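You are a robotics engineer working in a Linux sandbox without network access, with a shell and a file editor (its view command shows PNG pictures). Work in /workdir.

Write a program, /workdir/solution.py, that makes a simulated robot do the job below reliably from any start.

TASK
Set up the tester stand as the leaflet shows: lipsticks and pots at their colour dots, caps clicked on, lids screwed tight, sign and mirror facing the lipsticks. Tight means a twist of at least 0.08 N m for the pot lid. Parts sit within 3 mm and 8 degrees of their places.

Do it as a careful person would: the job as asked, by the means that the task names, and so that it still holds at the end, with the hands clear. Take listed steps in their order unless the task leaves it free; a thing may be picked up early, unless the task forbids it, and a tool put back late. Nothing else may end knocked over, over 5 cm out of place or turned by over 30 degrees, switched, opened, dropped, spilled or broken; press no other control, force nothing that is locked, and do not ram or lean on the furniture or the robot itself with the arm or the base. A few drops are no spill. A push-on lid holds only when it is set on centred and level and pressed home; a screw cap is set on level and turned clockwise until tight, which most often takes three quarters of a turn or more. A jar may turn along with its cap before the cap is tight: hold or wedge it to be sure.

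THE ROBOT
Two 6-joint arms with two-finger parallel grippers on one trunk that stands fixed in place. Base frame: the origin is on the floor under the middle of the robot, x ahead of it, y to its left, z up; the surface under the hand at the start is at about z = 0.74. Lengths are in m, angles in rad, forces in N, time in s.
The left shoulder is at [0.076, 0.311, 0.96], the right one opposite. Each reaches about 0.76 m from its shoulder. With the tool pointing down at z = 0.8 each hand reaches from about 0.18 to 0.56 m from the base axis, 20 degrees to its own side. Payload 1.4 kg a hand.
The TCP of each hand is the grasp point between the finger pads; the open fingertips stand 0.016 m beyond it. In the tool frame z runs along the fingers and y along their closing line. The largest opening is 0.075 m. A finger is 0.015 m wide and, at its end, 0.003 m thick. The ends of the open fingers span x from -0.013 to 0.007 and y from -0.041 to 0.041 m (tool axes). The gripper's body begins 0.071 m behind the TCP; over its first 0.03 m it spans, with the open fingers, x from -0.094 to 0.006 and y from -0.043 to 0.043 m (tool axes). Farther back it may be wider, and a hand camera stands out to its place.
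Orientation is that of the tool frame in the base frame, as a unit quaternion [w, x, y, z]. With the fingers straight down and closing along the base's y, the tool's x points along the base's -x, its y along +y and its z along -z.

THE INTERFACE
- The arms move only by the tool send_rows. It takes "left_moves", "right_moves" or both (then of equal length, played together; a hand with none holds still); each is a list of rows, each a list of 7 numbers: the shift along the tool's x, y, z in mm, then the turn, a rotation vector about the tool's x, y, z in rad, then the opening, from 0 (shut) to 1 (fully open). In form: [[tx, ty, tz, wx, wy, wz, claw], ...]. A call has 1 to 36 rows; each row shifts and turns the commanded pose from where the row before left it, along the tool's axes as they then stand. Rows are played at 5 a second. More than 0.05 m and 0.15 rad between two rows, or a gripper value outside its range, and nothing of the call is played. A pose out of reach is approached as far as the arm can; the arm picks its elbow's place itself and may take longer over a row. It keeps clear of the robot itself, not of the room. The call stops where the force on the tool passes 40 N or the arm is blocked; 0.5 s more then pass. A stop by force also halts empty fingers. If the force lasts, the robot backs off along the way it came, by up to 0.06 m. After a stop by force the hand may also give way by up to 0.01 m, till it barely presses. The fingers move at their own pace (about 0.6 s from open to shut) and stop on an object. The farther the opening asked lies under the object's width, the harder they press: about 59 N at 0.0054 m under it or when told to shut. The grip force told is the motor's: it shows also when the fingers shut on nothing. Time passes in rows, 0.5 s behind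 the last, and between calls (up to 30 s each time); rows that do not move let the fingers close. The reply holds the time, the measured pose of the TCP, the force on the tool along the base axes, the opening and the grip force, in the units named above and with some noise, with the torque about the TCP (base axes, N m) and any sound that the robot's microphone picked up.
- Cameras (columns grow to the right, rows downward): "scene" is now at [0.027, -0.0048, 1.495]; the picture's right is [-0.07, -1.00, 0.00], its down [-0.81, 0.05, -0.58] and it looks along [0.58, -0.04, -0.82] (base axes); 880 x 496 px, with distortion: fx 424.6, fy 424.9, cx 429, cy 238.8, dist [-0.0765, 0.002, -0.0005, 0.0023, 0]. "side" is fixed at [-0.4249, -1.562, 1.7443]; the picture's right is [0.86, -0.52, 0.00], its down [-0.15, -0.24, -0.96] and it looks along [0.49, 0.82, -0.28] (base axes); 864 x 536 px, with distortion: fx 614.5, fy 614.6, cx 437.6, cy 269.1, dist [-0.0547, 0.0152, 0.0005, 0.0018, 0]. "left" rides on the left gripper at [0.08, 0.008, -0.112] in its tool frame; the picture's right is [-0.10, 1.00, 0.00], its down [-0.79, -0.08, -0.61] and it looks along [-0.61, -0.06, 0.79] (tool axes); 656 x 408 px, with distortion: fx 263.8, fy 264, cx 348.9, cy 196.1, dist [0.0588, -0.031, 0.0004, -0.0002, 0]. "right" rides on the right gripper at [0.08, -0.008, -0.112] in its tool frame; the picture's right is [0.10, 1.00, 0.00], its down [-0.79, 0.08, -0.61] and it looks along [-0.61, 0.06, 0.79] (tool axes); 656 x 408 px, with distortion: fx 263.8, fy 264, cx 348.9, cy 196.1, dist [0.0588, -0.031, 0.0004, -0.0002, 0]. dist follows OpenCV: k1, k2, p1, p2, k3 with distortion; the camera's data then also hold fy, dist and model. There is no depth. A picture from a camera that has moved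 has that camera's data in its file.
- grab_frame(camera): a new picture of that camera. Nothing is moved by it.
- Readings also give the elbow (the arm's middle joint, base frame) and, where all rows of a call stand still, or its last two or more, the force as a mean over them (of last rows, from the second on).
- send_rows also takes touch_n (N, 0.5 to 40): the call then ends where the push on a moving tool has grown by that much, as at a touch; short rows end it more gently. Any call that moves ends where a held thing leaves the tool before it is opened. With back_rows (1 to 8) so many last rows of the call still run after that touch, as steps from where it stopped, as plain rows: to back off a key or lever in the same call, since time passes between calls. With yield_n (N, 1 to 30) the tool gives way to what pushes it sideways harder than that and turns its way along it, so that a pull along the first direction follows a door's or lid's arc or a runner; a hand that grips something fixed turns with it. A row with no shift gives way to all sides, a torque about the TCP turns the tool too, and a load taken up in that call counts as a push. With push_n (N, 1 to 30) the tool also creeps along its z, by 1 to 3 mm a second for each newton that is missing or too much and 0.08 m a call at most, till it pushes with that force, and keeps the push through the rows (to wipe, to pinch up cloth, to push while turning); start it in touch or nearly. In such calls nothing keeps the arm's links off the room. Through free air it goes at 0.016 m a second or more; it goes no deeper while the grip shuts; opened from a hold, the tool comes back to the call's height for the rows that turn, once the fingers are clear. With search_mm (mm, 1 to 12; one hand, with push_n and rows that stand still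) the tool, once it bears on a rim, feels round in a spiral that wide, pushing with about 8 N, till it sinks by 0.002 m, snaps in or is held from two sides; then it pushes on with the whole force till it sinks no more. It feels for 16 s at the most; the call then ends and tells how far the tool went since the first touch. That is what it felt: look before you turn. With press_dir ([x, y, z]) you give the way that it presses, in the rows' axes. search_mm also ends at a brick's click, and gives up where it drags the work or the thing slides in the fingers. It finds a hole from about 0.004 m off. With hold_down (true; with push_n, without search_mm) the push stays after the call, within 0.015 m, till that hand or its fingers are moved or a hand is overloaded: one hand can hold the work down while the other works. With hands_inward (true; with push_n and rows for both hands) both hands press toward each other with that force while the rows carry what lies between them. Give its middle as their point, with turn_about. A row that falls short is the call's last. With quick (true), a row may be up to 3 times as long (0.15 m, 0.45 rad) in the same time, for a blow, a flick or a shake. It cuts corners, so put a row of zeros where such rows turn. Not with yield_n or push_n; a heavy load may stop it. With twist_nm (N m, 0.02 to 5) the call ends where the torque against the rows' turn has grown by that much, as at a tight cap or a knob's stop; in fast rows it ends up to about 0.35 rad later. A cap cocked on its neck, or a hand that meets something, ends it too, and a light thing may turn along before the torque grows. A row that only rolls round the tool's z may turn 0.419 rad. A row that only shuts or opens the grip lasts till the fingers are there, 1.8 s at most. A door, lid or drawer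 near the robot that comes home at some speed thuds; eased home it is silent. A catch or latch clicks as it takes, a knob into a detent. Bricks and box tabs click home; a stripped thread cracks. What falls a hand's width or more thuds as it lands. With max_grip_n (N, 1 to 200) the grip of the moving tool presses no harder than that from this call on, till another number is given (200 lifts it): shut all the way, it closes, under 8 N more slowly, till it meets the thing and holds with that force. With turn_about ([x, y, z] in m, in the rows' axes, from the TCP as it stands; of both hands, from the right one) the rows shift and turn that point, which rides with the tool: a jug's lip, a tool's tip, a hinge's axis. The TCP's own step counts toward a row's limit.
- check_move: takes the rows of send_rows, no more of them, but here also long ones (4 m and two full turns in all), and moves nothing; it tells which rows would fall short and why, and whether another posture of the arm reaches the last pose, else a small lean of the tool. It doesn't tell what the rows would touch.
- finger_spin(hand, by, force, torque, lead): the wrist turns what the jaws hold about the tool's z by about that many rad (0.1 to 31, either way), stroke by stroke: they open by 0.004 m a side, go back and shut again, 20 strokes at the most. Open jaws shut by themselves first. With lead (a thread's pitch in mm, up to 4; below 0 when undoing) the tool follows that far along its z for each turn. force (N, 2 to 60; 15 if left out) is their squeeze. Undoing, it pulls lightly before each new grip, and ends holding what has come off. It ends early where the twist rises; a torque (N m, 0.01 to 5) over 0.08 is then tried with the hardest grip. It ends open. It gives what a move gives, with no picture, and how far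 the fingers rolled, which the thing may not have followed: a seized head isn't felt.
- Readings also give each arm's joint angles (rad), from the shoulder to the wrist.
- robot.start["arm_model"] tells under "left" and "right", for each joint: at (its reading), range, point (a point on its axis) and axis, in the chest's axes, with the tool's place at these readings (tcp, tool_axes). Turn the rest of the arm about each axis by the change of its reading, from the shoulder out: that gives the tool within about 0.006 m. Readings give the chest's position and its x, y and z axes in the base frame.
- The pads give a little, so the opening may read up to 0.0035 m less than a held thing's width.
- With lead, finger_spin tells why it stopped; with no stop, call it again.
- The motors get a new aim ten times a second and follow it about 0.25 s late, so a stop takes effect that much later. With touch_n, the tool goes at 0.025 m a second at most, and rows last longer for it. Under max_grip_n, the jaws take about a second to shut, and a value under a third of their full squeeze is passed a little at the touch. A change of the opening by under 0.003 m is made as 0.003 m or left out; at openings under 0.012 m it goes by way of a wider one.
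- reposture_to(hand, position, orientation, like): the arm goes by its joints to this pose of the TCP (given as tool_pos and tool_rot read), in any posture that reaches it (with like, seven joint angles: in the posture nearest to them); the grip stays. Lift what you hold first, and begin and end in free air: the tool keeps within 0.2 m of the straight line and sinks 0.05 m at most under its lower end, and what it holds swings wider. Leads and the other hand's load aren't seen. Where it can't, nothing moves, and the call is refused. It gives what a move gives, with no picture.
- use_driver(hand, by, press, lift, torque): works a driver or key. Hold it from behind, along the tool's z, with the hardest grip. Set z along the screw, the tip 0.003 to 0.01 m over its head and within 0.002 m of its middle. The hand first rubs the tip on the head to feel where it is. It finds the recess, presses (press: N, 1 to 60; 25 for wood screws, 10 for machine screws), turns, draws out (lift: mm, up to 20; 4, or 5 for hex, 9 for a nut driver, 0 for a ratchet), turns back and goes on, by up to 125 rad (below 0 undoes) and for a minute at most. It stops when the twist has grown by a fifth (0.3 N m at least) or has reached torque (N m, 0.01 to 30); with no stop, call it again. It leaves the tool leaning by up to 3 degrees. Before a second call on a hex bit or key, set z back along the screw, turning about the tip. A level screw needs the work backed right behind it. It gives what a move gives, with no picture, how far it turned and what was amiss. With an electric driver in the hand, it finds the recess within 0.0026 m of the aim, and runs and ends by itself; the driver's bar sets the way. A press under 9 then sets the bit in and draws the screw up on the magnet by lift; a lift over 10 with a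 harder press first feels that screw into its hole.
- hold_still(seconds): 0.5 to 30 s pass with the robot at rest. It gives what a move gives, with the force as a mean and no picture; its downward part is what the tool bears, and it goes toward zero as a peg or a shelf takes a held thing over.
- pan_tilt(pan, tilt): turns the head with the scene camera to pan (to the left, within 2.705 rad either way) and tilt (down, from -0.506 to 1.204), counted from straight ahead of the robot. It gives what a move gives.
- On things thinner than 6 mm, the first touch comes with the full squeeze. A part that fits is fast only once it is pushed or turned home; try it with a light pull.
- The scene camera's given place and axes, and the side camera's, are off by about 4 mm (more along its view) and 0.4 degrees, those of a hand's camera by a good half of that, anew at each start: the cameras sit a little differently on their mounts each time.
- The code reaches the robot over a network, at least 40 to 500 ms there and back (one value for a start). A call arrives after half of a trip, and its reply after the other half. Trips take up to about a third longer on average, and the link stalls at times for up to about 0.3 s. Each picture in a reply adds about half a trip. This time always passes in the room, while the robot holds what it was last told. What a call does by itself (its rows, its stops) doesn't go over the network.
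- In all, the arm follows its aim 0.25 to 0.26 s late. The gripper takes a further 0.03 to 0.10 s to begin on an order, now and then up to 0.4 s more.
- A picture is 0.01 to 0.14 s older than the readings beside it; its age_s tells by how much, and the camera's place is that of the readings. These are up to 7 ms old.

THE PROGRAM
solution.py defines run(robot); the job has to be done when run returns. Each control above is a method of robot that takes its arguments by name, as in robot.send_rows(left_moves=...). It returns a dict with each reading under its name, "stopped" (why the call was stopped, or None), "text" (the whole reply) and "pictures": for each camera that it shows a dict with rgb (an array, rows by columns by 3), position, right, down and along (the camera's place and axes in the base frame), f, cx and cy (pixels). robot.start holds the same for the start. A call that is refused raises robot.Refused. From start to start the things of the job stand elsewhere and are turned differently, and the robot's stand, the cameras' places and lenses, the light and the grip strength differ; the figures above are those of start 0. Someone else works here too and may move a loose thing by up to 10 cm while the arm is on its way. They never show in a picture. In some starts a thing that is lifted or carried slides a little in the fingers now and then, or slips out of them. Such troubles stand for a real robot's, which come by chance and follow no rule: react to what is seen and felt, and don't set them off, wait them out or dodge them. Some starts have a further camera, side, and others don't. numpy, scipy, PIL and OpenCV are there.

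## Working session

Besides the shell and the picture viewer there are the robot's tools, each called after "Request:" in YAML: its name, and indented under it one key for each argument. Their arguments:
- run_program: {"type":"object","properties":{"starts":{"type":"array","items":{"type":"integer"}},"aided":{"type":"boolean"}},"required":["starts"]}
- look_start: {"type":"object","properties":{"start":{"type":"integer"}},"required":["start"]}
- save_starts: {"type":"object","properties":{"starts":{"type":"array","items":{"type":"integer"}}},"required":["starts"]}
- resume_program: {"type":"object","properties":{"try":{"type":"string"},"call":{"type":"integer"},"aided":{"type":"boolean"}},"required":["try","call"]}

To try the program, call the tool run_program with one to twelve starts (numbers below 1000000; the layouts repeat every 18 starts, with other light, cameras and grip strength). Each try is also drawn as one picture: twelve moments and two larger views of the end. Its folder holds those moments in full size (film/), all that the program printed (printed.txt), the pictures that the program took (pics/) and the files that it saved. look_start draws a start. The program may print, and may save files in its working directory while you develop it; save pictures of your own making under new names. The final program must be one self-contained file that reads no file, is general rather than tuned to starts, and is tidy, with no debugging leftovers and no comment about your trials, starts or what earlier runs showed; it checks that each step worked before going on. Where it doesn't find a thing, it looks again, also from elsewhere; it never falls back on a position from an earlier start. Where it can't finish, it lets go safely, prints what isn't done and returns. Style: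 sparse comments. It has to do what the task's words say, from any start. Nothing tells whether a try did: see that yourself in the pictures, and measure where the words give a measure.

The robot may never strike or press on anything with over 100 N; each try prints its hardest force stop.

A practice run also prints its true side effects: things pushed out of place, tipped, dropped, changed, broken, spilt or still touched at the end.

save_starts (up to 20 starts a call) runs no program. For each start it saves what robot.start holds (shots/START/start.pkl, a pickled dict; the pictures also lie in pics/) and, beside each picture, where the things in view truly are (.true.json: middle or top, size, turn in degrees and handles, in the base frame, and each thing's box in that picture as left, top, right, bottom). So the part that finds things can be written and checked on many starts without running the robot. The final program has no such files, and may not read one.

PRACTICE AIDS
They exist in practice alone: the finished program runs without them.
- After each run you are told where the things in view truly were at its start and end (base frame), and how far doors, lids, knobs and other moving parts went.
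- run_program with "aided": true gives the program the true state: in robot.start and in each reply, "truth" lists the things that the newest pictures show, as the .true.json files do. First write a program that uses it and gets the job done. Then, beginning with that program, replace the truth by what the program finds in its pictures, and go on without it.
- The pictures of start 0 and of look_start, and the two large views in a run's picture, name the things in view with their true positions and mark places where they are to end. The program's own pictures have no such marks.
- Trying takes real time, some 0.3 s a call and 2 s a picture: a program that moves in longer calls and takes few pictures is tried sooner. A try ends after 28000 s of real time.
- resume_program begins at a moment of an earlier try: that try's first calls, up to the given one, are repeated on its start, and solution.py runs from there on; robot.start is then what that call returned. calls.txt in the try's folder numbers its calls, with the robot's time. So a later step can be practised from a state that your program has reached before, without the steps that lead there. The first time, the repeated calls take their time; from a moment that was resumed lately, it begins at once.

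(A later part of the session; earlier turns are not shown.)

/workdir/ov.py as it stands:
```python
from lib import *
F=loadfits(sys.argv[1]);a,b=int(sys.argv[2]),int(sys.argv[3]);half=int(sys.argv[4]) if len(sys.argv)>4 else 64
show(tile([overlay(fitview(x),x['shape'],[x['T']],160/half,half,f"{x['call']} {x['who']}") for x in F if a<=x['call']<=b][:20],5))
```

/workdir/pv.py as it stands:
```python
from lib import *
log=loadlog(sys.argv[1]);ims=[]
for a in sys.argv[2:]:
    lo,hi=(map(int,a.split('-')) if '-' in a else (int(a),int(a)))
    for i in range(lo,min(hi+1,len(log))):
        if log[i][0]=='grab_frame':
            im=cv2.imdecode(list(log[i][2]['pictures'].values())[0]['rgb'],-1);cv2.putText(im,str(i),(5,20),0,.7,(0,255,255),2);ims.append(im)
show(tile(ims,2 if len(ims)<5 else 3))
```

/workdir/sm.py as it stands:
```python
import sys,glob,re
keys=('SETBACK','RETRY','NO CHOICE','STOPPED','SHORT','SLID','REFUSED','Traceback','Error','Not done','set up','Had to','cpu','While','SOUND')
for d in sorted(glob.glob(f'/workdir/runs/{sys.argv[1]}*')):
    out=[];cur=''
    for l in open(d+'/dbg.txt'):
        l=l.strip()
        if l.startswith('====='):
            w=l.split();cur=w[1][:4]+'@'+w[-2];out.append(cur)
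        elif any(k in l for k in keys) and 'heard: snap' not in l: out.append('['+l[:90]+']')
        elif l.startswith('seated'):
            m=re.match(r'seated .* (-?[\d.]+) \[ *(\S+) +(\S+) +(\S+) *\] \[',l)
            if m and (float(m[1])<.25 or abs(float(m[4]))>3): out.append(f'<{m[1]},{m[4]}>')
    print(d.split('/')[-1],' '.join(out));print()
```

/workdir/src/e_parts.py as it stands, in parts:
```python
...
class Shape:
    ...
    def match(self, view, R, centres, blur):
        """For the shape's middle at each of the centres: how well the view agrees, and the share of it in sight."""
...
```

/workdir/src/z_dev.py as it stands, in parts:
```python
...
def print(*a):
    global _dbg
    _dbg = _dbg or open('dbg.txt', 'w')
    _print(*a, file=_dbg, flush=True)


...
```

Request:
run_program:
  starts: [0,1,2,4,6,7]

```text
start 0: the program ran to its end; ended at 2090 s after 1216 calls; force stops 0; side effects: none; picture: runs/038_start0/film.png
truly, at the start (base frame, m): tester stand middle [0.519, -0.083, 0.76], turned -86.0 degrees; tester lipstick middle [0.53, 0.165, 0.78], turned -90.0 degrees; tester lipstick middle [0.346, 0.301, 0.774], turned 80.0 degrees; tester lipstick middle [0.47, 0.115, 0.78], turned -90.0 degrees; tester lipstick middle [0.53, 0.215, 0.78], turned -90.0 degrees; tester lipstick middle [0.369, 0.204, 0.774], turned 170.0 degrees; cream pot middle [0.491, -0.428, 0.764], turned 50.0 degrees; cream pot middle [0.461, -0.271, 0.764], turned 135.0 degrees; cream pot middle [0.475, -0.37, 0.764], turned -90.0 degrees; swab cup middle [0.65, -0.292, 0.78], turned -179.0 degrees; tester sign middle [0.655, 0.19, 0.796], turned -90.0 degrees; tester mirror middle [0.655, -0.415, 0.796], turned -90.0 degrees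; lipstick cap middle [0.602, 0.295, 0.756], turned 79.0 degrees; lipstick cap middle [0.6, 0.223, 0.756], turned 100.0 degrees; lipstick cap middle [0.568, 0.17, 0.756], turned -78.0 degrees; lipstick cap middle [0.576, 0.113, 0.756], turned -125.0 degrees
truly, at the end (base frame, m): tester stand middle [0.333, -0.066, 0.76], turned -92.0 degrees; tester lipstick middle [0.289, 0.036, 0.784], turned -125.0 degrees; tester lipstick middle [0.288, -0.014, 0.784], turned 128.0 degrees; tester lipstick middle [0.285, -0.064, 0.784], turned -102.0 degrees; tester lipstick middle [0.283, -0.115, 0.784], turned -122.0 degrees; tester lipstick middle [0.281, -0.165, 0.784], turned -122.0 degrees; cream pot middle [0.345, 0.032, 0.778], turned 86.0 degrees; cream pot middle [0.342, -0.032, 0.778], turned 176.0 degrees; cream pot middle [0.34, -0.096, 0.778], turned -4.0 degrees; swab cup middle [0.338, -0.272, 0.774], turned 114.0 degrees; tester sign middle [0.397, -0.019, 0.81], turned -92.0 degrees; tester mirror middle [0.392, -0.155, 0.81], turned -92.0 degrees; lipstick cap middle [0.285, -0.064, 0.803], turned -70.0 degrees; lipstick cap middle [0.283, -0.115, 0.803], turned 10.0 degrees; lipstick cap middle [0.288, -0.014, 0.803], turned -75.0 degrees; lipstick cap middle [0.281, -0.165, 0.803], turned -13.0 degrees
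Not done: swab cup not in place

start 1: the program ran to its end; ended at 1746 s after 959 calls; force stops 0; side effects: tester sign is still touched; picture: runs/038_start1/film.png
truly, at the start (base frame, m): tester stand middle [0.528, -0.136, 0.76], turned -165.0 degrees; tester lipstick middle [0.53, 0.165, 0.78], turned -90.0 degrees; tester lipstick middle [0.448, 0.29, 0.78], turned 177.0 degrees; tester lipstick middle [0.47, 0.115, 0.78], turned -90.0 degrees; tester lipstick middle [0.53, 0.24, 0.78], turned 38.0 degrees; tester lipstick middle [0.468, 0.159, 0.78], turned -109.0 degrees; cream pot middle [0.475, -0.44, 0.764], turned -90.0 degrees; cream pot middle [0.466, -0.282, 0.764], turned 0.0 degrees; cream pot middle [0.487, -0.373, 0.764], turned 90.0 degrees; swab cup middle [0.602, -0.315, 0.78], turned 125.0 degrees; tester sign middle [0.655, 0.19, 0.796], turned -90.0 degrees; tester mirror middle [0.655, -0.415, 0.796], turned -90.0 degrees; lipstick cap middle [0.607, 0.277, 0.756], turned 96.0 degrees; lipstick cap middle [0.593, 0.185, 0.756], turned -36.0 degrees; lipstick cap middle [0.576, 0.143, 0.756], turned -42.0 degrees; lipstick cap middle [0.632, 0.029, 0.75], turned 101.0 degrees
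truly, at the end (base frame, m): tester stand middle [0.352, -0.052, 0.76], turned -94.0 degrees; tester lipstick middle [0.577, 0.176, 0.758], turned -76.0 degrees; tester lipstick middle [0.464, 0.297, 0.78], turned -177.0 degrees; tester lipstick middle [0.304, -0.049, 0.784], turned -105.0 degrees; tester lipstick middle [0.301, -0.098, 0.784], turned -17.0 degrees; tester lipstick middle [0.298, -0.149, 0.784], turned 78.0 degrees; cream pot middle [0.366, 0.045, 0.778], turned -95.0 degrees; cream pot middle [0.362, -0.019, 0.778], turned 84.0 degrees; cream pot middle [0.358, -0.083, 0.778], turned 84.0 degrees; swab cup middle [0.354, -0.15, 0.794], turned 151.0 degrees; tester sign middle [0.258, 0.541, 0.918], turned 46.0 degrees; tester mirror middle [0.408, -0.143, 0.81], turned -94.0 degrees; lipstick cap middle [0.625, 0.28, 0.756], turned 96.0 degrees; lipstick cap middle [0.301, -0.098, 0.803], turned -177.0 degrees; lipstick cap middle [0.298, -0.149, 0.803], turned -76.0 degrees; lipstick cap middle [0.632, 0.029, 0.75], turned 101.0 degrees
Not done: red lipstick not in place; orange lipstick not in place; cap not in place; cap not in place; sign not in place

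start 2: the program ran to its end; ended at 2581 s after 1455 calls; force stops 0; side effects: tester cap3 on the floor; picture: runs/038_start2/film.png
truly, at the start (base frame, m): tester stand middle [0.54, -0.09, 0.76], turned -90.0 degrees; tester lipstick middle [0.536, 0.165, 0.78], turned -87.0 degrees; tester lipstick middle [0.395, 0.291, 0.774], turned 166.0 degrees; tester lipstick middle [0.483, 0.083, 0.78], turned -9.0 degrees; tester lipstick middle [0.533, 0.215, 0.78], turned -87.0 degrees; tester lipstick middle [0.382, 0.204, 0.774], turned 51.0 degrees; cream pot middle [0.485, -0.443, 0.764], turned 102.0 degrees; cream pot middle [0.463, -0.269, 0.764], turned -171.0 degrees; cream pot middle [0.472, -0.364, 0.764], turned -88.0 degrees; swab cup middle [0.669, -0.253, 0.78], turned -175.0 degrees; tester sign middle [0.659, 0.197, 0.796], turned -87.0 degrees; tester mirror middle [0.653, -0.403, 0.796], turned -88.0 degrees; lipstick cap middle [0.568, 0.284, 0.756], turned 111.0 degrees; lipstick cap middle [0.593, 0.224, 0.767], turned 3.0 degrees; lipstick cap middle [0.578, 0.164, 0.756], turned 89.0 degrees; lipstick cap middle [0.6, 0.093, 0.756], turned -152.0 degrees
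truly, at the end (base frame, m): tester stand middle [0.328, -0.066, 0.76], turned -92.0 degrees; tester lipstick middle [0.284, 0.036, 0.784], turned -139.0 degrees; tester lipstick middle [0.282, -0.015, 0.784], turned -166.0 degrees; tester lipstick middle [0.28, -0.064, 0.784], turned -21.0 degrees; tester lipstick middle [0.278, -0.115, 0.784], turned -159.0 degrees; tester lipstick middle [0.277, -0.164, 0.784], turned -97.0 degrees; cream pot middle [0.34, 0.032, 0.778], turned 178.0 degrees; cream pot middle [0.338, -0.032, 0.778], turned -93.0 degrees; cream pot middle [0.335, -0.096, 0.778], turned -94.0 degrees; swab cup middle [0.333, -0.163, 0.794], turned -127.0 degrees; tester sign middle [0.392, -0.02, 0.81], turned -92.0 degrees; tester mirror middle [0.387, -0.155, 0.81], turned -92.0 degrees; lipstick cap middle [0.28, -0.064, 0.803], turned -53.0 degrees; lipstick cap middle [0.284, 0.036, 0.803], turned -44.0 degrees; lipstick cap middle [0.282, -0.015, 0.803], turned 54.0 degrees; lipstick cap middle [0.278, -0.115, 0.803], turned -84.0 degrees
Not done: cap not in place

start 4: the program ran to its end; ended at 1755 s after 940 calls; force stops 0; side effects: none; picture: runs/038_start4/film.png
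truly, at the start (base frame, m): tester stand middle [0.537, -0.073, 0.76], turned 168.0 degrees; tester lipstick middle [0.53, 0.165, 0.78], turned -90.0 degrees; tester lipstick middle [0.358, 0.303, 0.774], turned -107.0 degrees; tester lipstick middle [0.47, 0.115, 0.78], turned -90.0 degrees; tester lipstick middle [0.53, 0.215, 0.78], turned -90.0 degrees; tester lipstick middle [0.339, 0.194, 0.774], turned -140.0 degrees; cream pot middle [0.475, -0.44, 0.764], turned -90.0 degrees; cream pot middle [0.498, -0.241, 0.762], turned 130.0 degrees; cream pot middle [0.489, -0.37, 0.764], turned -60.0 degrees; swab cup middle [0.629, -0.29, 0.78], turned -130.0 degrees; tester sign middle [0.655, 0.19, 0.796], turned -90.0 degrees; tester mirror middle [0.655, -0.415, 0.796], turned -90.0 degrees; lipstick cap middle [0.619, 0.291, 0.755], turned -45.0 degrees; lipstick cap middle [0.611, 0.229, 0.756], turned -102.0 degrees; lipstick cap middle [0.568, 0.164, 0.756], turned -75.0 degrees; lipstick cap middle [0.564, 0.13, 0.756], turned 123.0 degrees
truly, at the end (base frame, m): tester stand middle [0.34, -0.05, 0.76], turned -92.0 degrees; tester lipstick middle [0.295, 0.052, 0.784], turned -122.0 degrees; tester lipstick middle [0.293, 0.002, 0.784], turned -60.0 degrees; tester lipstick middle [0.292, -0.048, 0.784], turned -101.0 degrees; tester lipstick middle [0.29, -0.099, 0.784], turned -122.0 degrees; tester lipstick middle [0.288, -0.149, 0.784], turned 68.0 degrees; cream pot middle [0.351, 0.048, 0.778], turned -94.0 degrees; cream pot middle [0.349, -0.017, 0.778], turned 86.0 degrees; cream pot middle [0.347, -0.08, 0.778], turned -93.0 degrees; swab cup middle [0.345, -0.148, 0.794], turned -101.0 degrees; tester sign middle [0.404, -0.003,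 0.81], turned -92.0 degrees; tester mirror middle [0.399, -0.139, 0.81], turned -92.0 degrees; lipstick cap middle [0.312, 0.253, 0.761], turned -20.0 degrees; lipstick cap middle [0.292, -0.048, 0.803], turned -76.0 degrees; lipstick cap middle [0.29, -0.099, 0.803], turned -14.0 degrees; lipstick cap middle [0.295, 0.052, 0.803], turned 43.0 degrees
Not done: cap not in place

start 6: the program ran to its end; ended at 1444 s after 888 calls; force stops 0; side effects: none; picture: runs/038_start6/film.png
truly, at the start (base frame, m): tester stand middle [0.526, -0.065, 0.76], turned 165.0 degrees; tester lipstick middle [0.53, 0.165, 0.78], turned -90.0 degrees; tester lipstick middle [0.3, 0.301, 0.774], turned -157.0 degrees; tester lipstick middle [0.489, 0.083, 0.78], turned -69.0 degrees; tester lipstick middle [0.537, 0.248, 0.78], turned -138.0 degrees; tester lipstick middle [0.449, 0.229, 0.78], turned 110.0 degrees; cream pot middle [0.475, -0.44, 0.764], turned -90.0 degrees; cream pot middle [0.485, -0.265, 0.764], turned 15.0 degrees; cream pot middle [0.479, -0.333, 0.764], turned 154.0 degrees; swab cup middle [0.629, -0.266, 0.78], turned 87.0 degrees; tester sign middle [0.655, 0.19, 0.796], turned -90.0 degrees; tester mirror middle [0.655, -0.415, 0.796], turned -90.0 degrees; lipstick cap middle [0.572, 0.294, 0.756], turned -79.0 degrees; lipstick cap middle [0.607, 0.224, 0.756], turned -103.0 degrees; lipstick cap middle [0.569, 0.154, 0.756], turned 124.0 degrees; lipstick cap middle [0.613, 0.103, 0.756], turned 96.0 degrees
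truly, at the end (base frame, m): tester stand middle [0.335, -0.062, 0.76], turned -92.0 degrees; tester lipstick middle [0.292, 0.039, 0.784], turned -102.0 degrees; tester lipstick middle [0.29, -0.01, 0.784], turned -171.0 degrees; tester lipstick middle [0.287, -0.06, 0.784], turned -103.0 degrees; tester lipstick middle [0.285, -0.111, 0.784], turned 169.0 degrees; tester lipstick middle [0.283, -0.161, 0.784], turned -39.0 degrees; cream pot middle [0.347, 0.035, 0.778], turned -5.0 degrees; cream pot middle [0.344, -0.029, 0.778], turned 85.0 degrees; cream pot middle [0.342, -0.093, 0.778], turned 176.0 degrees; swab cup middle [0.34, -0.161, 0.794], turned 114.0 degrees; tester sign middle [0.399, -0.016, 0.81], turned -92.0 degrees; tester mirror middle [0.393, -0.151, 0.81], turned -93.0 degrees; lipstick cap middle [0.285, -0.111, 0.803], turned -54.0 degrees; lipstick cap middle [0.287, -0.06, 0.803], turned -127.0 degrees; lipstick cap middle [0.29, -0.01, 0.803], turned 111.0 degrees; lipstick cap middle [0.283, -0.161, 0.803], turned 81.0 degrees
The tester stand is set up.

start 7: the program ran to its end; ended at 2382 s after 1307 calls; force stops 0; side effects: none; picture: runs/038_start7/film.png
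truly, at the start (base frame, m): tester stand middle [0.54, -0.04, 0.76], turned -90.0 degrees; tester lipstick middle [0.53, 0.215, 0.78], turned -90.0 degrees; tester lipstick middle [0.38, 0.234, 0.774], turned -12.0 degrees; tester lipstick middle [0.459, 0.186, 0.78], turned 45.0 degrees; tester lipstick middle [0.53, 0.265, 0.78], turned -90.0 degrees; tester lipstick middle [0.327, 0.28, 0.774], turned -132.0 degrees; cream pot middle [0.475, -0.39, 0.764], turned -90.0 degrees; cream pot middle [0.475, -0.25, 0.764], turned -90.0 degrees; cream pot middle [0.475, -0.32, 0.764], turned -90.0 degrees; swab cup middle [0.592, -0.233, 0.78], turned -174.0 degrees; tester sign middle [0.655, 0.24, 0.796], turned -90.0 degrees; tester mirror middle [0.655, -0.365, 0.796], turned -90.0 degrees; lipstick cap middle [0.583, 0.313, 0.756], turned 117.0 degrees; lipstick cap middle [0.59, 0.27, 0.767], turned 0.0 degrees; lipstick cap middle [0.566, 0.204, 0.756], turned -69.0 degrees; lipstick cap middle [0.608, 0.13, 0.756], turned -157.0 degrees
truly, at the end (base frame, m): tester stand middle [0.329, -0.062, 0.76], turned -90.0 degrees; tester lipstick middle [0.282, 0.037, 0.784], turned -120.0 degrees; tester lipstick middle [0.28, -0.012, 0.784], turned -42.0 degrees; tester lipstick middle [0.281, -0.062, 0.784], turned 35.0 degrees; tester lipstick middle [0.281, -0.112, 0.784], turned 180.0 degrees; tester lipstick middle [0.281, -0.163, 0.784], turned 72.0 degrees; cream pot middle [0.337, 0.036, 0.778], turned -3.0 degrees; cream pot middle [0.337, -0.028, 0.778], turned -92.0 degrees; cream pot middle [0.337, -0.092, 0.778], turned -93.0 degrees; swab cup middle [0.336, -0.161, 0.794], turned -165.0 degrees; tester sign middle [0.38, -0.012, 0.81], turned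 -90.0 degrees; tester mirror middle [0.39, -0.15, 0.81], turned -90.0 degrees; lipstick cap middle [0.281, -0.062, 0.803], turned -94.0 degrees; lipstick cap middle [0.282, 0.037, 0.803], turned -50.0 degrees; lipstick cap middle [0.281, -0.112, 0.803], turned 21.0 degrees; lipstick cap middle [0.281, -0.163, 0.803], turned -157.0 degrees
The tester stand is set up.
```

```bash
cd /workdir; python sm.py 038; du -sh runs; df -h . | tail -1
```

```text
038_start0 blue@82 yell@103 gree@124 lid@149 lid@244 [SLID 0.013000000000000001 0.0 0.4345558068331551 0.3441459812143797 0.34786157257416667 0.] lid@338 lid@355 swab@434 [SLID 0.019 0.0 0.14676190813756917 0.07989763079128505 0.13816585997298578 0.1829289112980] swab@451 [SETBACK the swab cup is not where it was call 457] swab@469 [SETBACK the swab cup is not where it was call 477] swab@490 [SETBACK the swab cup is not where it was call 495] swab@508 [SETBACK the swab cup is not where it was call 515] swab@528 [SETBACK the swab cup is not where it was call 533] swab@546 [SETBACK the swab cup is not where it was call 551] swab@564 [SETBACK the swab cup is not where it was call 569] brow@582 purp@604 pink@625 oran@645 red@666 cap@700 cap@726 cap@744 [SLID 0.012 -0.002 0.43634217848456885 0.21975584991075836 0.1482152366098792 0.36272267151] cap@765 cap@791 [SETBACK the cap is not where it was call 797] cap@809 [SETBACK the grip missed the cap call 826] cap@839 cap@860 [SLID 0.016 -0.002 0.34408833741305167 0.16919423787914523 0.017245524094784623 0.332516181] cap@877 cap@903 cap@920 cap@941 <0.21,0.> cap@967 [SLID 0.019 -0.003 0.3680055026493637 0.23558070891638966 0.14164609345093732 0.36016124030] cap@984 mirr@1010 sign@1043 swab@1080 [SETBACK the swab cup is not where it was call 1089] swab@1102 [SETBACK the swab cup is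 not where it was call 1109] swab@1122 [SETBACK the swab cup is not where it was call 1127] swab@1140 [SETBACK the swab cup is not where it was call 1147] swab@1160 [SETBACK the swab cup is not where it was call 1165] swab@1178 [SETBACK the swab cup is not where it was call 1183] swab@1196 [SETBACK the swab cup is not where it was call 1201] [Not done: swab cup not in place] [cpu 139 calls 1217]

038_start1 blue@82 yell@103 [SETBACK the yellow pot is not where it was call 109] yell@121 gree@142 [RETRY] [RETRY] lid@173 lid@242 lid@312 lid@333 swab@401 brow@422 purp@445 pink@466 oran@487 [SETBACK the orange lipstick is not where it was call 493] oran@505 [SETBACK the orange lipstick is not where it was call 511] oran@523 [SETBACK the orange lipstick is not where it was call 529] oran@541 [SETBACK the orange lipstick is not where it was call 549] oran@562 [SETBACK the orange lipstick is not where it was call 569] oran@582 [SETBACK the orange lipstick is not where it was call 587] oran@600 [SETBACK the orange lipstick is not where it was call 607] oran@620 [SETBACK the orange lipstick is not where it was call 627] oran@640 [SETBACK the orange lipstick is not where it was call 645] oran@658 [SETBACK the orange lipstick is not where it was call 663] cap@676 cap@693 cap@715 cap@741 cap@758 cap@776 cap@793 cap@819 cap@843 [RETRY] <0.19,1.> mirr@875 [RETRY] sign@925 [RETRY] [REFUSED send_rows row 1 steps farther than a row can; nothing moved] [Had to stop: row 1 steps farther than a row can; nothing moved] [REFUSED send_rows row 1 steps farther than a row can; nothing moved] [While clearing the hands: row 1 steps farther than a row can; nothing moved] [Not done: red lipstick not in place; orange lipstick not in place; cap not in place; cap n] [cpu 148 calls 958]

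038_start2 blue@82 yell@103 gree@124 <0.51,3.3> lid@145 lid@212 lid@283 swab@356 brow@376 purp@399 pink@420 oran@441 red@462 [RETRY] [RETRY] [RETRY] cap@511 [RETRY] cap@544 cap@565 [SETBACK the cap is not where it was call 571] cap@583 [SETBACK the cap is not where it was call 589] cap@601 cap@622 cap@652 cap@669 cap@690 cap@716 cap@734 cap@755 <0.21,0.> cap@782 [SETBACK the cap is not where it was call 794] cap@807 [SETBACK the cap is not where it was call 814] cap@827 [SETBACK the cap is not where it was call 834] cap@847 [SETBACK the cap is not where it was call 854] cap@867 [SETBACK the cap is not where it was call 874] cap@887 [SETBACK the cap is not where it was call 894] cap@907 cap@928 [SHORT 950 n: row 2 (row 2: the arm would meet the robot's body; short by 0.006 m and 0.017] [SHORT 952 n: row 4 (row 4: the arm would meet the robot's body; short by 0.011 m and 0.035] [SHORT 954 n: row 4 (row 4: the arm would meet the robot's body; short by 0.011 m and 0.035] [SHORT 956 n: row 4 (row 4: the arm would meet the robot's body; short by 0.011 m and 0.035] [SHORT 958 n: row 4 (row 4: the arm would meet the robot's body; short by 0.01 m and 0.017 ] [RETRY] [SHORT 970 n: row 3 (row 3: the arm would meet the robot's body; short by 0.005 m and 0.017] [SHORT 972 n: row 4 (row 4: the arm would meet the robot's body; short by 0.011 m and 0.035] [SHORT 974 n: row 4 (row 4: the arm would meet the robot's body; short by 0.012 m and 0.035] [SHORT 976 n: row 4 (row 4: the arm would meet the robot's body; short by 0.013 m and 0.035] [SHORT 978 n: row 3 (row 3: the arm would meet the robot's body; short by 0.004 m and 0.017] [RETRY] [SHORT 990 n: row 4 (row 4: the arm would meet the robot's body; short by 0.008 m and 0.035] [SHORT 992 n: row 4 (row 4: the arm would meet the robot's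 body; short by 0.011 m and 0.035] [SHORT 994 n: row 4 (row 4: the arm would meet the robot's body; short by 0.011 m and 0.035] [SHORT 996 n: row 3 (row 3: the arm would meet the robot's body; short by 0.003 m and 0.0 r] [SHORT 998 n: row 4 (row 4: the arm would meet the robot's body; short by 0.011 m and 0.035] [RETRY] [SHORT 1010 n: row 3 (row 3: the arm would meet the robot's body; short by 0.007 m and 0.01] [SHORT 1012 n: row 3 (row 3: the arm would meet the robot's body; short by 0.003 m and 0.0 ] [SHORT 1014 n: row 4 (row 4: the arm would meet the robot's body; short by 0.01 m and 0.017] [SHORT 1016 n: row 4 (row 4: the arm would meet the robot's body; short by 0.012 m and 0.03] [SHORT 1018 n: row 3 (row 3: the arm would meet the robot's body; short by 0.003 m and 0.0 ] [RETRY] [SETBACK in fit: the cap does not snap on] [SHORT 1035 n: row 3 (row 3: the arm would meet the robot's body; short by 0.006 m and 0.01] [SHORT 1037 n: row 3 (row 3: the arm would meet the robot's body; short by 0.003 m and 0.0 ] [SHORT 1039 n: row 4 (row 4: the arm would meet the robot's body; short by 0.011 m and 0.03] [SHORT 1041 n: row 3 (row 3: the arm would meet the robot's body; short by 0.005 m and 0.01] [SHORT 1043 n: row 4 (row 4: the arm would meet the robot's body; short by 0.011 m and 0.03] [RETRY] [SHORT 1055 n: row 3 (row 3: the arm would meet the robot's body; short by 0.01 m and 0.035] [SHORT 1057 n: row 3 (row 3: the arm would meet the robot's body; short by 0.003 m and 0.0 ] [SHORT 1059 n: row 4 (row 4: the arm would meet the robot's body; short by 0.01 m and 0.035] [SHORT 1061 n: row 4 (row 4: the arm would meet the robot's body; short by 0.012 m and 0.03] [SHORT 1063 n: row 4 (row 4: the arm would meet the robot's body; short by 0.014 m and 0.03] [RETRY] [SHORT 1075 n: row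 3 (row 3: the arm would meet the robot's body; short by 0.005 m and 0.01] [SHORT 1077 n: row 4 (row 4: the arm would meet the robot's body; short by 0.011 m and 0.03] [SHORT 1079 n: row 4 (row 4: the arm would meet the robot's body; short by 0.011 m and 0.03] [SHORT 1081 n: row 4 (row 4: the arm would meet the robot's body; short by 0.011 m and 0.03] [SHORT 1083 n: row 3 (row 3: the arm would meet the robot's body; short by 0.005 m and 0.01] [RETRY] [SHORT 1095 n: row 3 (row 3: the arm would meet the robot's body; short by 0.007 m and 0.01] [SHORT 1097 n: row 4 (row 4: the arm would meet the robot's body; short by 0.012 m and 0.03] [SHORT 1099 n: row 4 (row 4: the arm would meet the robot's body; short by 0.011 m and 0.03] [SHORT 1101 n: row 4 (row 4: the arm would meet the robot's body; short by 0.012 m and 0.03] [SHORT 1103 n: row 4 (row 4: the arm would meet the robot's body; short by 0.013 m and 0.03] [RETRY] [SETBACK in fit: the cap does not snap on] [SHORT 1120 n: row 2 (row 2: the arm would meet the robot's body; short by 0.01 m and 0.035] [SHORT 1122 n: row 4 (row 4: the arm would meet the robot's body; short by 0.013 m and 0.03] [SHORT 1124 n: row 4 (row 4: the arm would meet the robot's body; short by 0.01 m and 0.035] [SHORT 1126 n: row 4 (row 4: the arm would meet the robot's body; short by 0.011 m and 0.03] [SHORT 1128 n: row 3 (row 3: the arm would meet the robot's body; short by 0.005 m and 0.01] [RETRY] [SHORT 1140 n: row 3 (row 3: the arm would meet the robot's body; short by 0.004 m and 0.01] [SHORT 1142 n: row 4 (row 4: the arm would meet the robot's body; short by 0.011 m and 0.03] [SHORT 1144 n: row 4 (row 4: the arm would meet the robot's body; short by 0.011 m and 0.03] [SHORT 1146 n: row 4 (row 4: the arm would meet the robot's body; short by 0.011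 m and 0.03] [SHORT 1148 n: row 4 (row 4: the arm would meet the robot's body; short by 0.014 m and 0.03] [RETRY] [SHORT 1160 n: row 5 (row 5: the arm would meet the robot's body; short by 0.007 m and 0.01] [SHORT 1162 n: row 4 (row 4: the arm would meet the robot's body; short by 0.009 m and 0.01] [SHORT 1164 n: row 4 (row 4: the arm would meet the robot's body; short by 0.01 m and 0.017] [SHORT 1166 n: row 4 (row 4: the arm would meet the robot's body; short by 0.012 m and 0.03] [SHORT 1168 n: row 3 (row 3: the arm would meet the robot's body; short by 0.003 m and 0.0 ] [RETRY] [SHORT 1180 n: row 2 (row 2: the arm would meet the robot's body; short by 0.01 m and 0.035] [SHORT 1182 n: row 4 (row 4: the arm would meet the robot's body; short by 0.012 m and 0.03] [SHORT 1184 n: row 4 (row 4: the arm would meet the robot's body; short by 0.01 m and 0.035] [SHORT 1186 n: row 3 (row 3: the arm would meet the robot's body; short by 0.003 m and 0.0 ] [SHORT 1188 n: row 3 (row 3: the arm would meet the robot's body; short by 0.005 m and 0.01] [RETRY] [SETBACK in fit: the cap does not snap on] [SETBACK the cap does not snap on call 1190] mirr@1190 sign@1227 [SOUND 1230 heard: thud, thud] cap@1273 [SETBACK the cap is out of reach call 1275] cap@1288 [SETBACK the cap is not where it was call 1291] [NO CHOICE ['cap']] cap@1316 [SETBACK the cap is not where it was call 1318] cap@1331 [SETBACK the cap is not where it was call 1334] cap@1347 [SETBACK the cap is not where it was call 1350] cap@1362 [SETBACK the cap is not where it was call 1370] cap@1382 [SETBACK the cap is not where it was call 1386] cap@1398 [SETBACK the cap is not where it was call 1403] cap@1416 [SETBACK the cap is not where it was call 1423] cap@1436 [SETBACK the cap is not where it was call 1440] [Not done: cap not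 in place] [cpu 215 calls 1456]

038_start4 blue@82 yell@103 [RETRY] [RETRY] gree@138 <0.49,3.2> lid@159 lid@227 lid@295 lid@312 swab@381 brow@401 purp@424 pink@445 oran@466 red@487 cap@521 cap@542 cap@563 [SLID 0.004 0.002 0.5297619414152922 0.387504983831335 0.31637784293845844 0.35544037818908] cap@589 cap@606 cap@624 cap@650 [SETBACK the cap is not where it was call 662] cap@675 cap@692 [SLID 0.006 0.003 0.4348438449435764 0.31418208722715024 0.2874474084995411 0.3684853624414] cap@718 cap@739 cap@765 cap@788 [SETBACK the cap is out of reach call 790] [NO CHOICE ['cap']] [NO CHOICE ['cap']] mirr@828 sign@865 [NO CHOICE ['cap']] [NO CHOICE ['cap']] [Not done: cap not in place] [cpu 185 calls 941]

038_start6 blue@82 yell@103 gree@128 <0.53,3.6> lid@149 lid@222 [SLID 0.004 0.003 0.4045077836846792 0.3431518173986865 0.4036586571970293 0.40499980603494] <0.48,4.1> lid@309 lid@326 swab@399 brow@423 purp@447 pink@467 oran@488 red@509 cap@543 cap@569 cap@590 cap@609 cap@636 cap@654 cap@672 cap@698 cap@715 <0.21,0.> cap@741 cap@762 cap@784 mirr@810 sign@848 [The tester stand is set up.] [cpu 84 calls 889]

038_start7 blue@82 yell@103 gree@124 <0.53,3.1> lid@144 <0.55,3.2> lid@234 lid@304 lid@328 swab@398 brow@419 [RETRY] [RETRY] [RETRY] [RETRY] [RETRY] [RETRY] [SETBACK in fit: the brown lipstick does not go in] [RETRY] [RETRY] [RETRY] [RETRY] [RETRY] [RETRY] [SETBACK in fit: the brown lipstick does not go in] [RETRY] [RETRY] [RETRY] [RETRY] [RETRY] [RETRY] [SETBACK in fit: the brown lipstick does not go in] [SETBACK the brown lipstick does not go in call 538] brow@564 purp@589 pink@611 oran@632 red@653 cap@687 cap@713 [SETBACK the cap is not where it was call 721] cap@734 cap@750 cap@774 cap@800 cap@818 [SETBACK the cap is not where it was call 826] cap@839 cap@855 [SHORT 858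 n: row 3 (row 3: the arm would meet the robot's body; short by 0.008 m and 0.0 r] [SETBACK the arm was stopped on its way: the arm fell short call 859] cap@871 [SETBACK the cap is not where it was call 876] cap@889 [SETBACK the cap is not where it was call 894] cap@907 cap@924 cap@950 cap@968 [SHORT 973 n: row 20 (row 20: the arm would meet the robot's body; short by 0.001 m and 0.0] [REFUSED reposture_to it found no way there; nothing moved] [SETBACK the arm was stopped on its way: the arm fell short call 973] cap@985 [SETBACK the grip missed the cap call 1000] cap@1013 [SLID 0.01 -0.003 0.38168763954080775 0.20214087525361812 0.022419843133796837 0.1810023191] cap@1034 cap@1060 cap@1078 [SHORT 1105 n: row 2 (row 2: the arm would meet the robot's body; short by 0.006 m and 0.01] [SHORT 1107 n: row 7 (row 7: the arm would meet the robot's body; short by 0.011 m and 0.03] [SHORT 1109 n: row 6 (row 6: the arm would meet the robot's body; short by 0.009 m and 0.01] [SHORT 1111 n: row 6 (row 6: the arm would meet the robot's body; short by 0.012 m and 0.03] [RETRY] [SHORT 1124 n: row 2 (row 2: the arm would meet the robot's body; short by 0.009 m and 0.01] [SHORT 1126 n: row 6 (row 6: the arm would meet the robot's body; short by 0.007 m and 0.01] [SHORT 1128 n: row 6 (row 6: the arm would meet the robot's body; short by 0.011 m and 0.03] [SHORT 1130 n: row 6 (row 6: the arm would meet the robot's body; short by 0.01 m and 0.035] [RETRY] [SHORT 1143 n: row 2 (row 2: the arm would meet the robot's body; short by 0.009 m and 0.01] [SHORT 1145 n: row 6 (row 6: the arm would meet the robot's body; short by 0.005 m and 0.01] [SHORT 1147 n: row 6 (row 6: the arm would meet the robot's body; short by 0.01 m and 0.035] [SHORT 1149 n: row 6 (row 6: the arm would meet the robot's body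; short by 0.012 m and 0.03] [RETRY] [SHORT 1162 n: row 2 (row 2: the arm would meet the robot's body; short by 0.009 m and 0.01] [SHORT 1164 n: row 7 (row 7: the arm would meet the robot's body; short by 0.011 m and 0.03] [SHORT 1166 n: row 6 (row 6: the arm would meet the robot's body; short by 0.01 m and 0.035] [SHORT 1168 n: row 6 (row 6: the arm would meet the robot's body; short by 0.012 m and 0.03] [RETRY] [SETBACK in fit: the cap does not snap on] [SHORT 1186 n: row 1 (row 1: the arm would meet the robot's body; short by 0.008 m and 0.01] [SHORT 1188 n: row 6 (row 6: the arm would meet the robot's body; short by 0.009 m and 0.01] [SHORT 1190 n: row 6 (row 6: the arm would meet the robot's body; short by 0.012 m and 0.03] [SHORT 1192 n: row 5 (row 5: the arm would meet the robot's body; short by 0.006 m and 0.01] [RETRY] [SHORT 1205 n: row 2 (row 2: the arm would meet the robot's body; short by 0.009 m and 0.01] [SHORT 1207 n: row 6 (row 6: the arm would meet the robot's body; short by 0.006 m and 0.01] [SHORT 1209 n: row 6 (row 6: the arm would meet the robot's body; short by 0.009 m and 0.01] [SHORT 1211 n: row 6 (row 6: the arm would meet the robot's body; short by 0.012 m and 0.03] [RETRY] [SHORT 1224 n: row 2 (row 2: the arm would meet the robot's body; short by 0.006 m and 0.01] mirr@1229 sign@1266 <0.07,0.4> [The tester stand is set up.] [cpu 152 calls 1307]

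3.4G	runs
/dev/vda        252G  5.4G   76G   7% /
```

```bash
cd /workdir; cat > sm.py <<'E'
import sys,glob,re,itertools
keys=('SETBACK','RETRY','NO CHOICE','STOPPED','SHORT','SLID','REFUSED','Traceback','Error','Not done','set up','Had to','cpu','While','SOUND','NOTE')
for d in sorted(x for a in sys.argv[1:] for x in glob.glob(f'/workdir/runs/{a}*')):
    out=[]
    for l in open(d+'/dbg.txt'):
        l=l.strip()
        if l.startswith('====='):
            w=l.split();out.append(w[1][:3]+w[-2])
        elif any(k in l for k in keys) and 'heard: snap' not in l:
            l=re.sub(r'SETBACK (the )?','!',l).replace('is not where it was','gone').replace(' call ','@')
            if l.startswith('SHORT'): l='SHORT' if 'SHORT' not in ''.join(out[-3:]) else ''
            if l.startswith('SLID'): l='SLID%d'%round(float(l.split()[1])*1e3)
            if l: out.append('['+l[:80]+']')
        elif l.startswith('seated'):
            m=re.match(r'seated .* (-?[\d.]+) \[ *(\S+) +(\S+) +(\S+) *\] \[',l)
            if m and (float(m[1])<.18 or abs(float(m[4]))>4.5): out.append(f'<{m[1]},{m[4]}>')
    out=[k+(f'x{n}' if n>1 else '') for k,g in itertools.groupby(out) for n in [len(list(g))]]
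    print(d.split('/')[-1],' '.join(out if len(out)<75 else out[:65]+['...']+out[-6:]));print()
E
cat > dg.py <<'E'
import sys,glob,re
d=glob.glob(f'/workdir/runs/{sys.argv[1]}*')[0];a,b=int(sys.argv[2]),int(sys.argv[3]);n=0
for l in open(d+'/dbg.txt'):
    m=re.match(r'=====.* call (\d+)',l)
    if m: n=int(m[1])
    if a<=n<=b and not l.startswith(('STATE','stand 0','SHORT')+tuple(sys.argv[4:])): print(re.sub(r'(\d\.\d{3})\d+',r'\1',re.sub(' +',' ',l.rstrip()))[:150])
E
python dg.py 038_start0 434 469; python ov.py 038_start0 434 480
```

```text
===== swab cup right call 434 758.5
spot swab cup 0.3 0.4 [6. 3. 0.]
take swab cup 2.8 False lean 130.0 skew 0.0 0.047 0.026
sharpen 0.21 [ 0.097 -1.509 0.018 ]
sharpen 0.26 [-0.211 0.541 -0.007]
miss [-2.6 -1. -1.1 7. -8.5 8.2]
width 0.031 29.0
hold 0.21 [ 0.7 0. -0.5 0. -0.3 0.1]
SLID 0.019 0.0 0.146 0.079 0.138 0.182
hold 0.13 [-0. -0. -0. -0. 0. -0.]
down [ 1.7 2.9 -0.8 2.9 2.3 11.5]
===== swab cup right call 451 784.1
spot swab cup 0.15 0.29 [-5. 6. 0.]
take swab cup 0.03 True lean 0.0 skew 0.0 0.047 0.036
sharpen 0.2 [-2.561 2.398 -0.065 ]
SETBACK the swab cup is not where it was call 457
found mirror 0.54 [ 0.656 -0.42 0.796] [0. 0. 1.]
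found swab cup 0.47 [ 0.336 -0.275 0.774] [0. 0. 1.]
===== swab cup right call 469 829.6
spot swab cup 0.3 0.3 [ 0. -2. 0.]
take swab cup 0.03 True lean 0.0 skew 0.0 0.047 0.036
sharpen 0.22 [-0.708 0.972 -0.002]
sharpen 0.16 [0.097 0.542 0.009]
SETBACK the swab cup is not where it was call 477
found mirror 0.53 [ 0.655 -0.42 0.796] [0. 0. 1.]
found swab cup 0.51 [ 0.338 -0.275 0.774] [0. 0. 1.]
```

View /workdir/v/a.png

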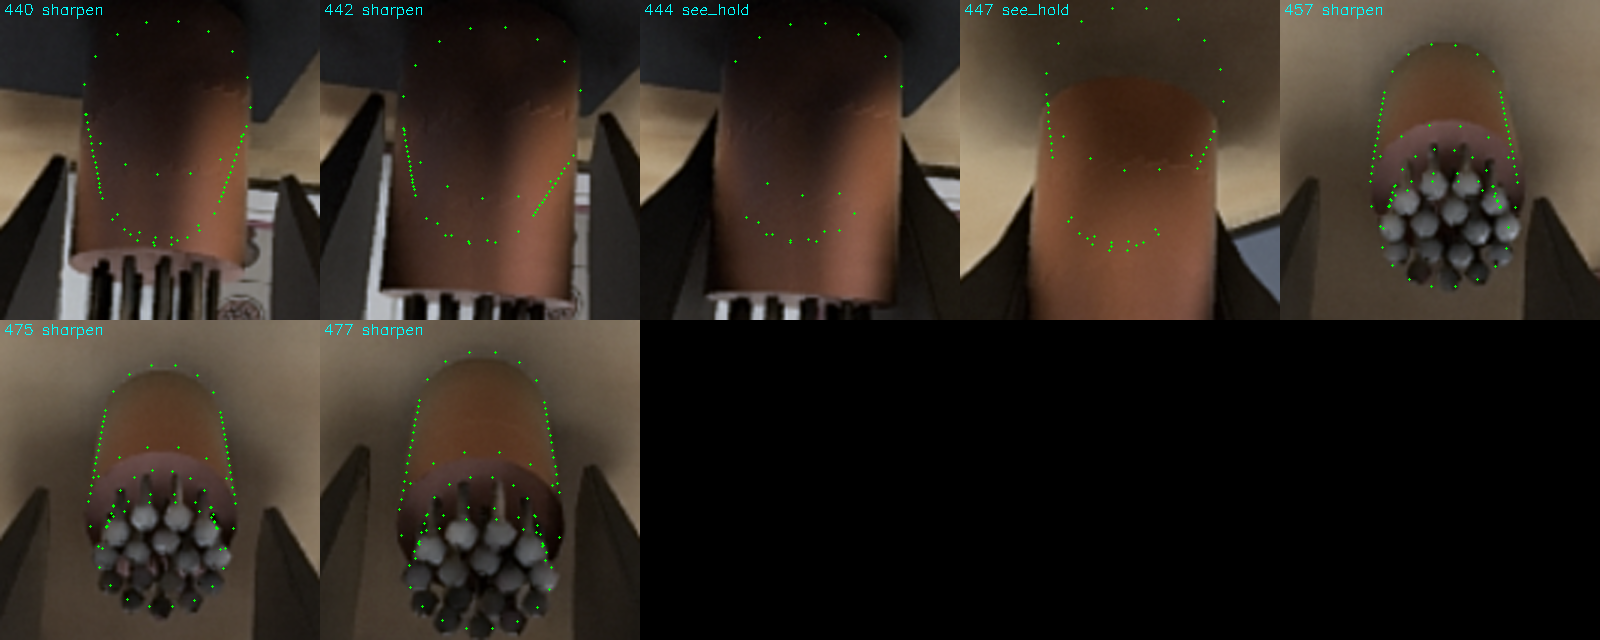

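```bash
cd /workdir; python dg.py 038_start1 103 103 ; python dg.py 038_start1 422 505 '    ' hold; python pv.py 038_start1 465-470 486-493; python -c "
import cv2;i=cv2.imread('v/a.png');cv2.imwrite('v/a.png',cv2.resize(i,None,fx=.75,fy=.75,interpolation=cv2.INTER_AREA))"
```

```text
===== yellow pot right call 103 205.1
spot yellow pot 0.5 0.5 [1. 0. 0.]
take yellow pot 0.61 True lean 0.0 skew 0.0 0.05 0.023
sharpen 0.02 [0.019 0.264 0.003]
SETBACK the yellow pot is not where it was call 109
found mirror 0.51 [ 0.659 -0.416 0.796 ] [0. 0. 1.]
found green pot 0.66 [ 0.478 -0.441 0.763] [0. 0. 1.]
found yellow pot 0.53 [ 0.468 -0.344 0.763] [0. 0. 1.]
found swab cup 0.44 [ 0.606 -0.315 0.780] [0. 0. 1.]
found lid 0.63 [ 0.559 -0.441 0.752] [0. 0. 1.]
found lid 0.62 [ 0.612 -0.384 0.752] [0. 0. 1.]
found lid 0.62 [ 0.541 -0.286 0.752] [0. 0. 1.]
===== brown lipstick left call 422 742.4
spot brown lipstick 0.49 0.49 [-1. 4. 0.]
take brown lipstick 1.11 True lean 0.0 skew 0.0 0.033 0.023
sharpen 0.42 [0.187 0.777 0.045]
sharpen 0.41 [ 0.741 -0.166 0.036]
miss [-0.6 -1. -0.1 0.4 0.2 3.4]
width 0.018 17.2
seated brown lipstick 0.46 [-0. -0.1 2. ] [ 0.001 -0.002]
===== purple lipstick left call 445 786.3
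spot purple lipstick 0.53 0.52 [0. 2. 0.]
take purple lipstick 0.89 True lean 10.0 skew 0.0 0.033 0.023
sharpen 0.44 [-1.454 -0.003 -0.081]
sharpen 0.4 [-0.661 -0.162 -0.133]
miss [-0.5 1. 0.5 1.2 1.6 -4.3]
width 0.018 17.0
seated purple lipstick 0.44 [ 0. -0.2 -0.2] [0.005 0.004]
===== pink lipstick left call 466 821.3
spot pink lipstick 0.51 0.51 [-2. 2. 0.]
take pink lipstick 0.75 True lean 5.0 skew 0.0 0.033 0.023
sharpen 0.41 [ 0.367 1.056 -0.103]
sharpen 0.35 [ 0.953 -0.422 0.043]
miss [-1.6 1.1 -0.8 -2.5 -0. 6. ]
width 0.018 16.3
seated pink lipstick 0.44 [-0.2 -0. 1. ] [ 0.005 -0.002]
===== orange lipstick left call 487 851.6
spot orange lipstick 0.39 0.38 [1. 3. 0.]
take orange lipstick 0.68 True lean 0.0 skew 0.0 0.033 0.023
sharpen 0.21 [-0.313 -0.306 0.037]
SETBACK the orange lipstick is not where it was call 493
found sign 0.54 [0.657 0.192 0.796 ] [0. 0. 1.]
found red lipstick 0.57 [0.532 0.168 0.78 ] [0. 0. 1.]
found orange lipstick 0.55 [0.45 0.294 0.78 ] [0. 0. 1.]
found cap 0.67 [0.51 0.122 0.756] [ 0.66 -0.75 0. ]
found cap 0.59 [0.61 0.28 0.756] [-1. -0.05 0. ]
found cap 0.57 [0.592 0.185 0.756] [0.58 0.81 0. ]
found cap 0.54 [0.577 0.146 0.756] [-0.66 -0.75 0. ]
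found cap 0.46 [0.632 0.031 0.75 ] [-0.98 -0.2 0. ]
===== orange lipstick left call 505 888.7
spot orange lipstick 0.37 0.37 [-1. 2. 0.]
take orange lipstick 0.68 True lean 0.0 skew 0.0 0.033 0.023
sharpen 0.2 [ 0.364 -1.282 0.073]
SETBACK the orange lipstick is not where it was call 511
found sign 0.54 [0.657 0.192 0.796 ] [0. 0. 1.]
found red lipstick 0.5 [0.532 0.168 0.78 ] [0. 0. 1.]
found orange lipstick 0.51 [0.45 0.294 0.78 ] [0. 0. 1.]
found cap 0.67 [0.577 0.146 0.756] [-0.66 -0.75 0. ]
found cap 0.67 [0.511 0.124 0.756] [ 0.68 -0.73 0. ]
found cap 0.65 [0.594 0.189 0.756] [-0.6 -0.8 0. ]
found cap 0.56 [ 0.734 -0.327 0.75 ] [-0.05 -1. 0. ]
found cap 0.55 [0.61 0.281 0.756] [-0.99 -0.15 0. ]
```

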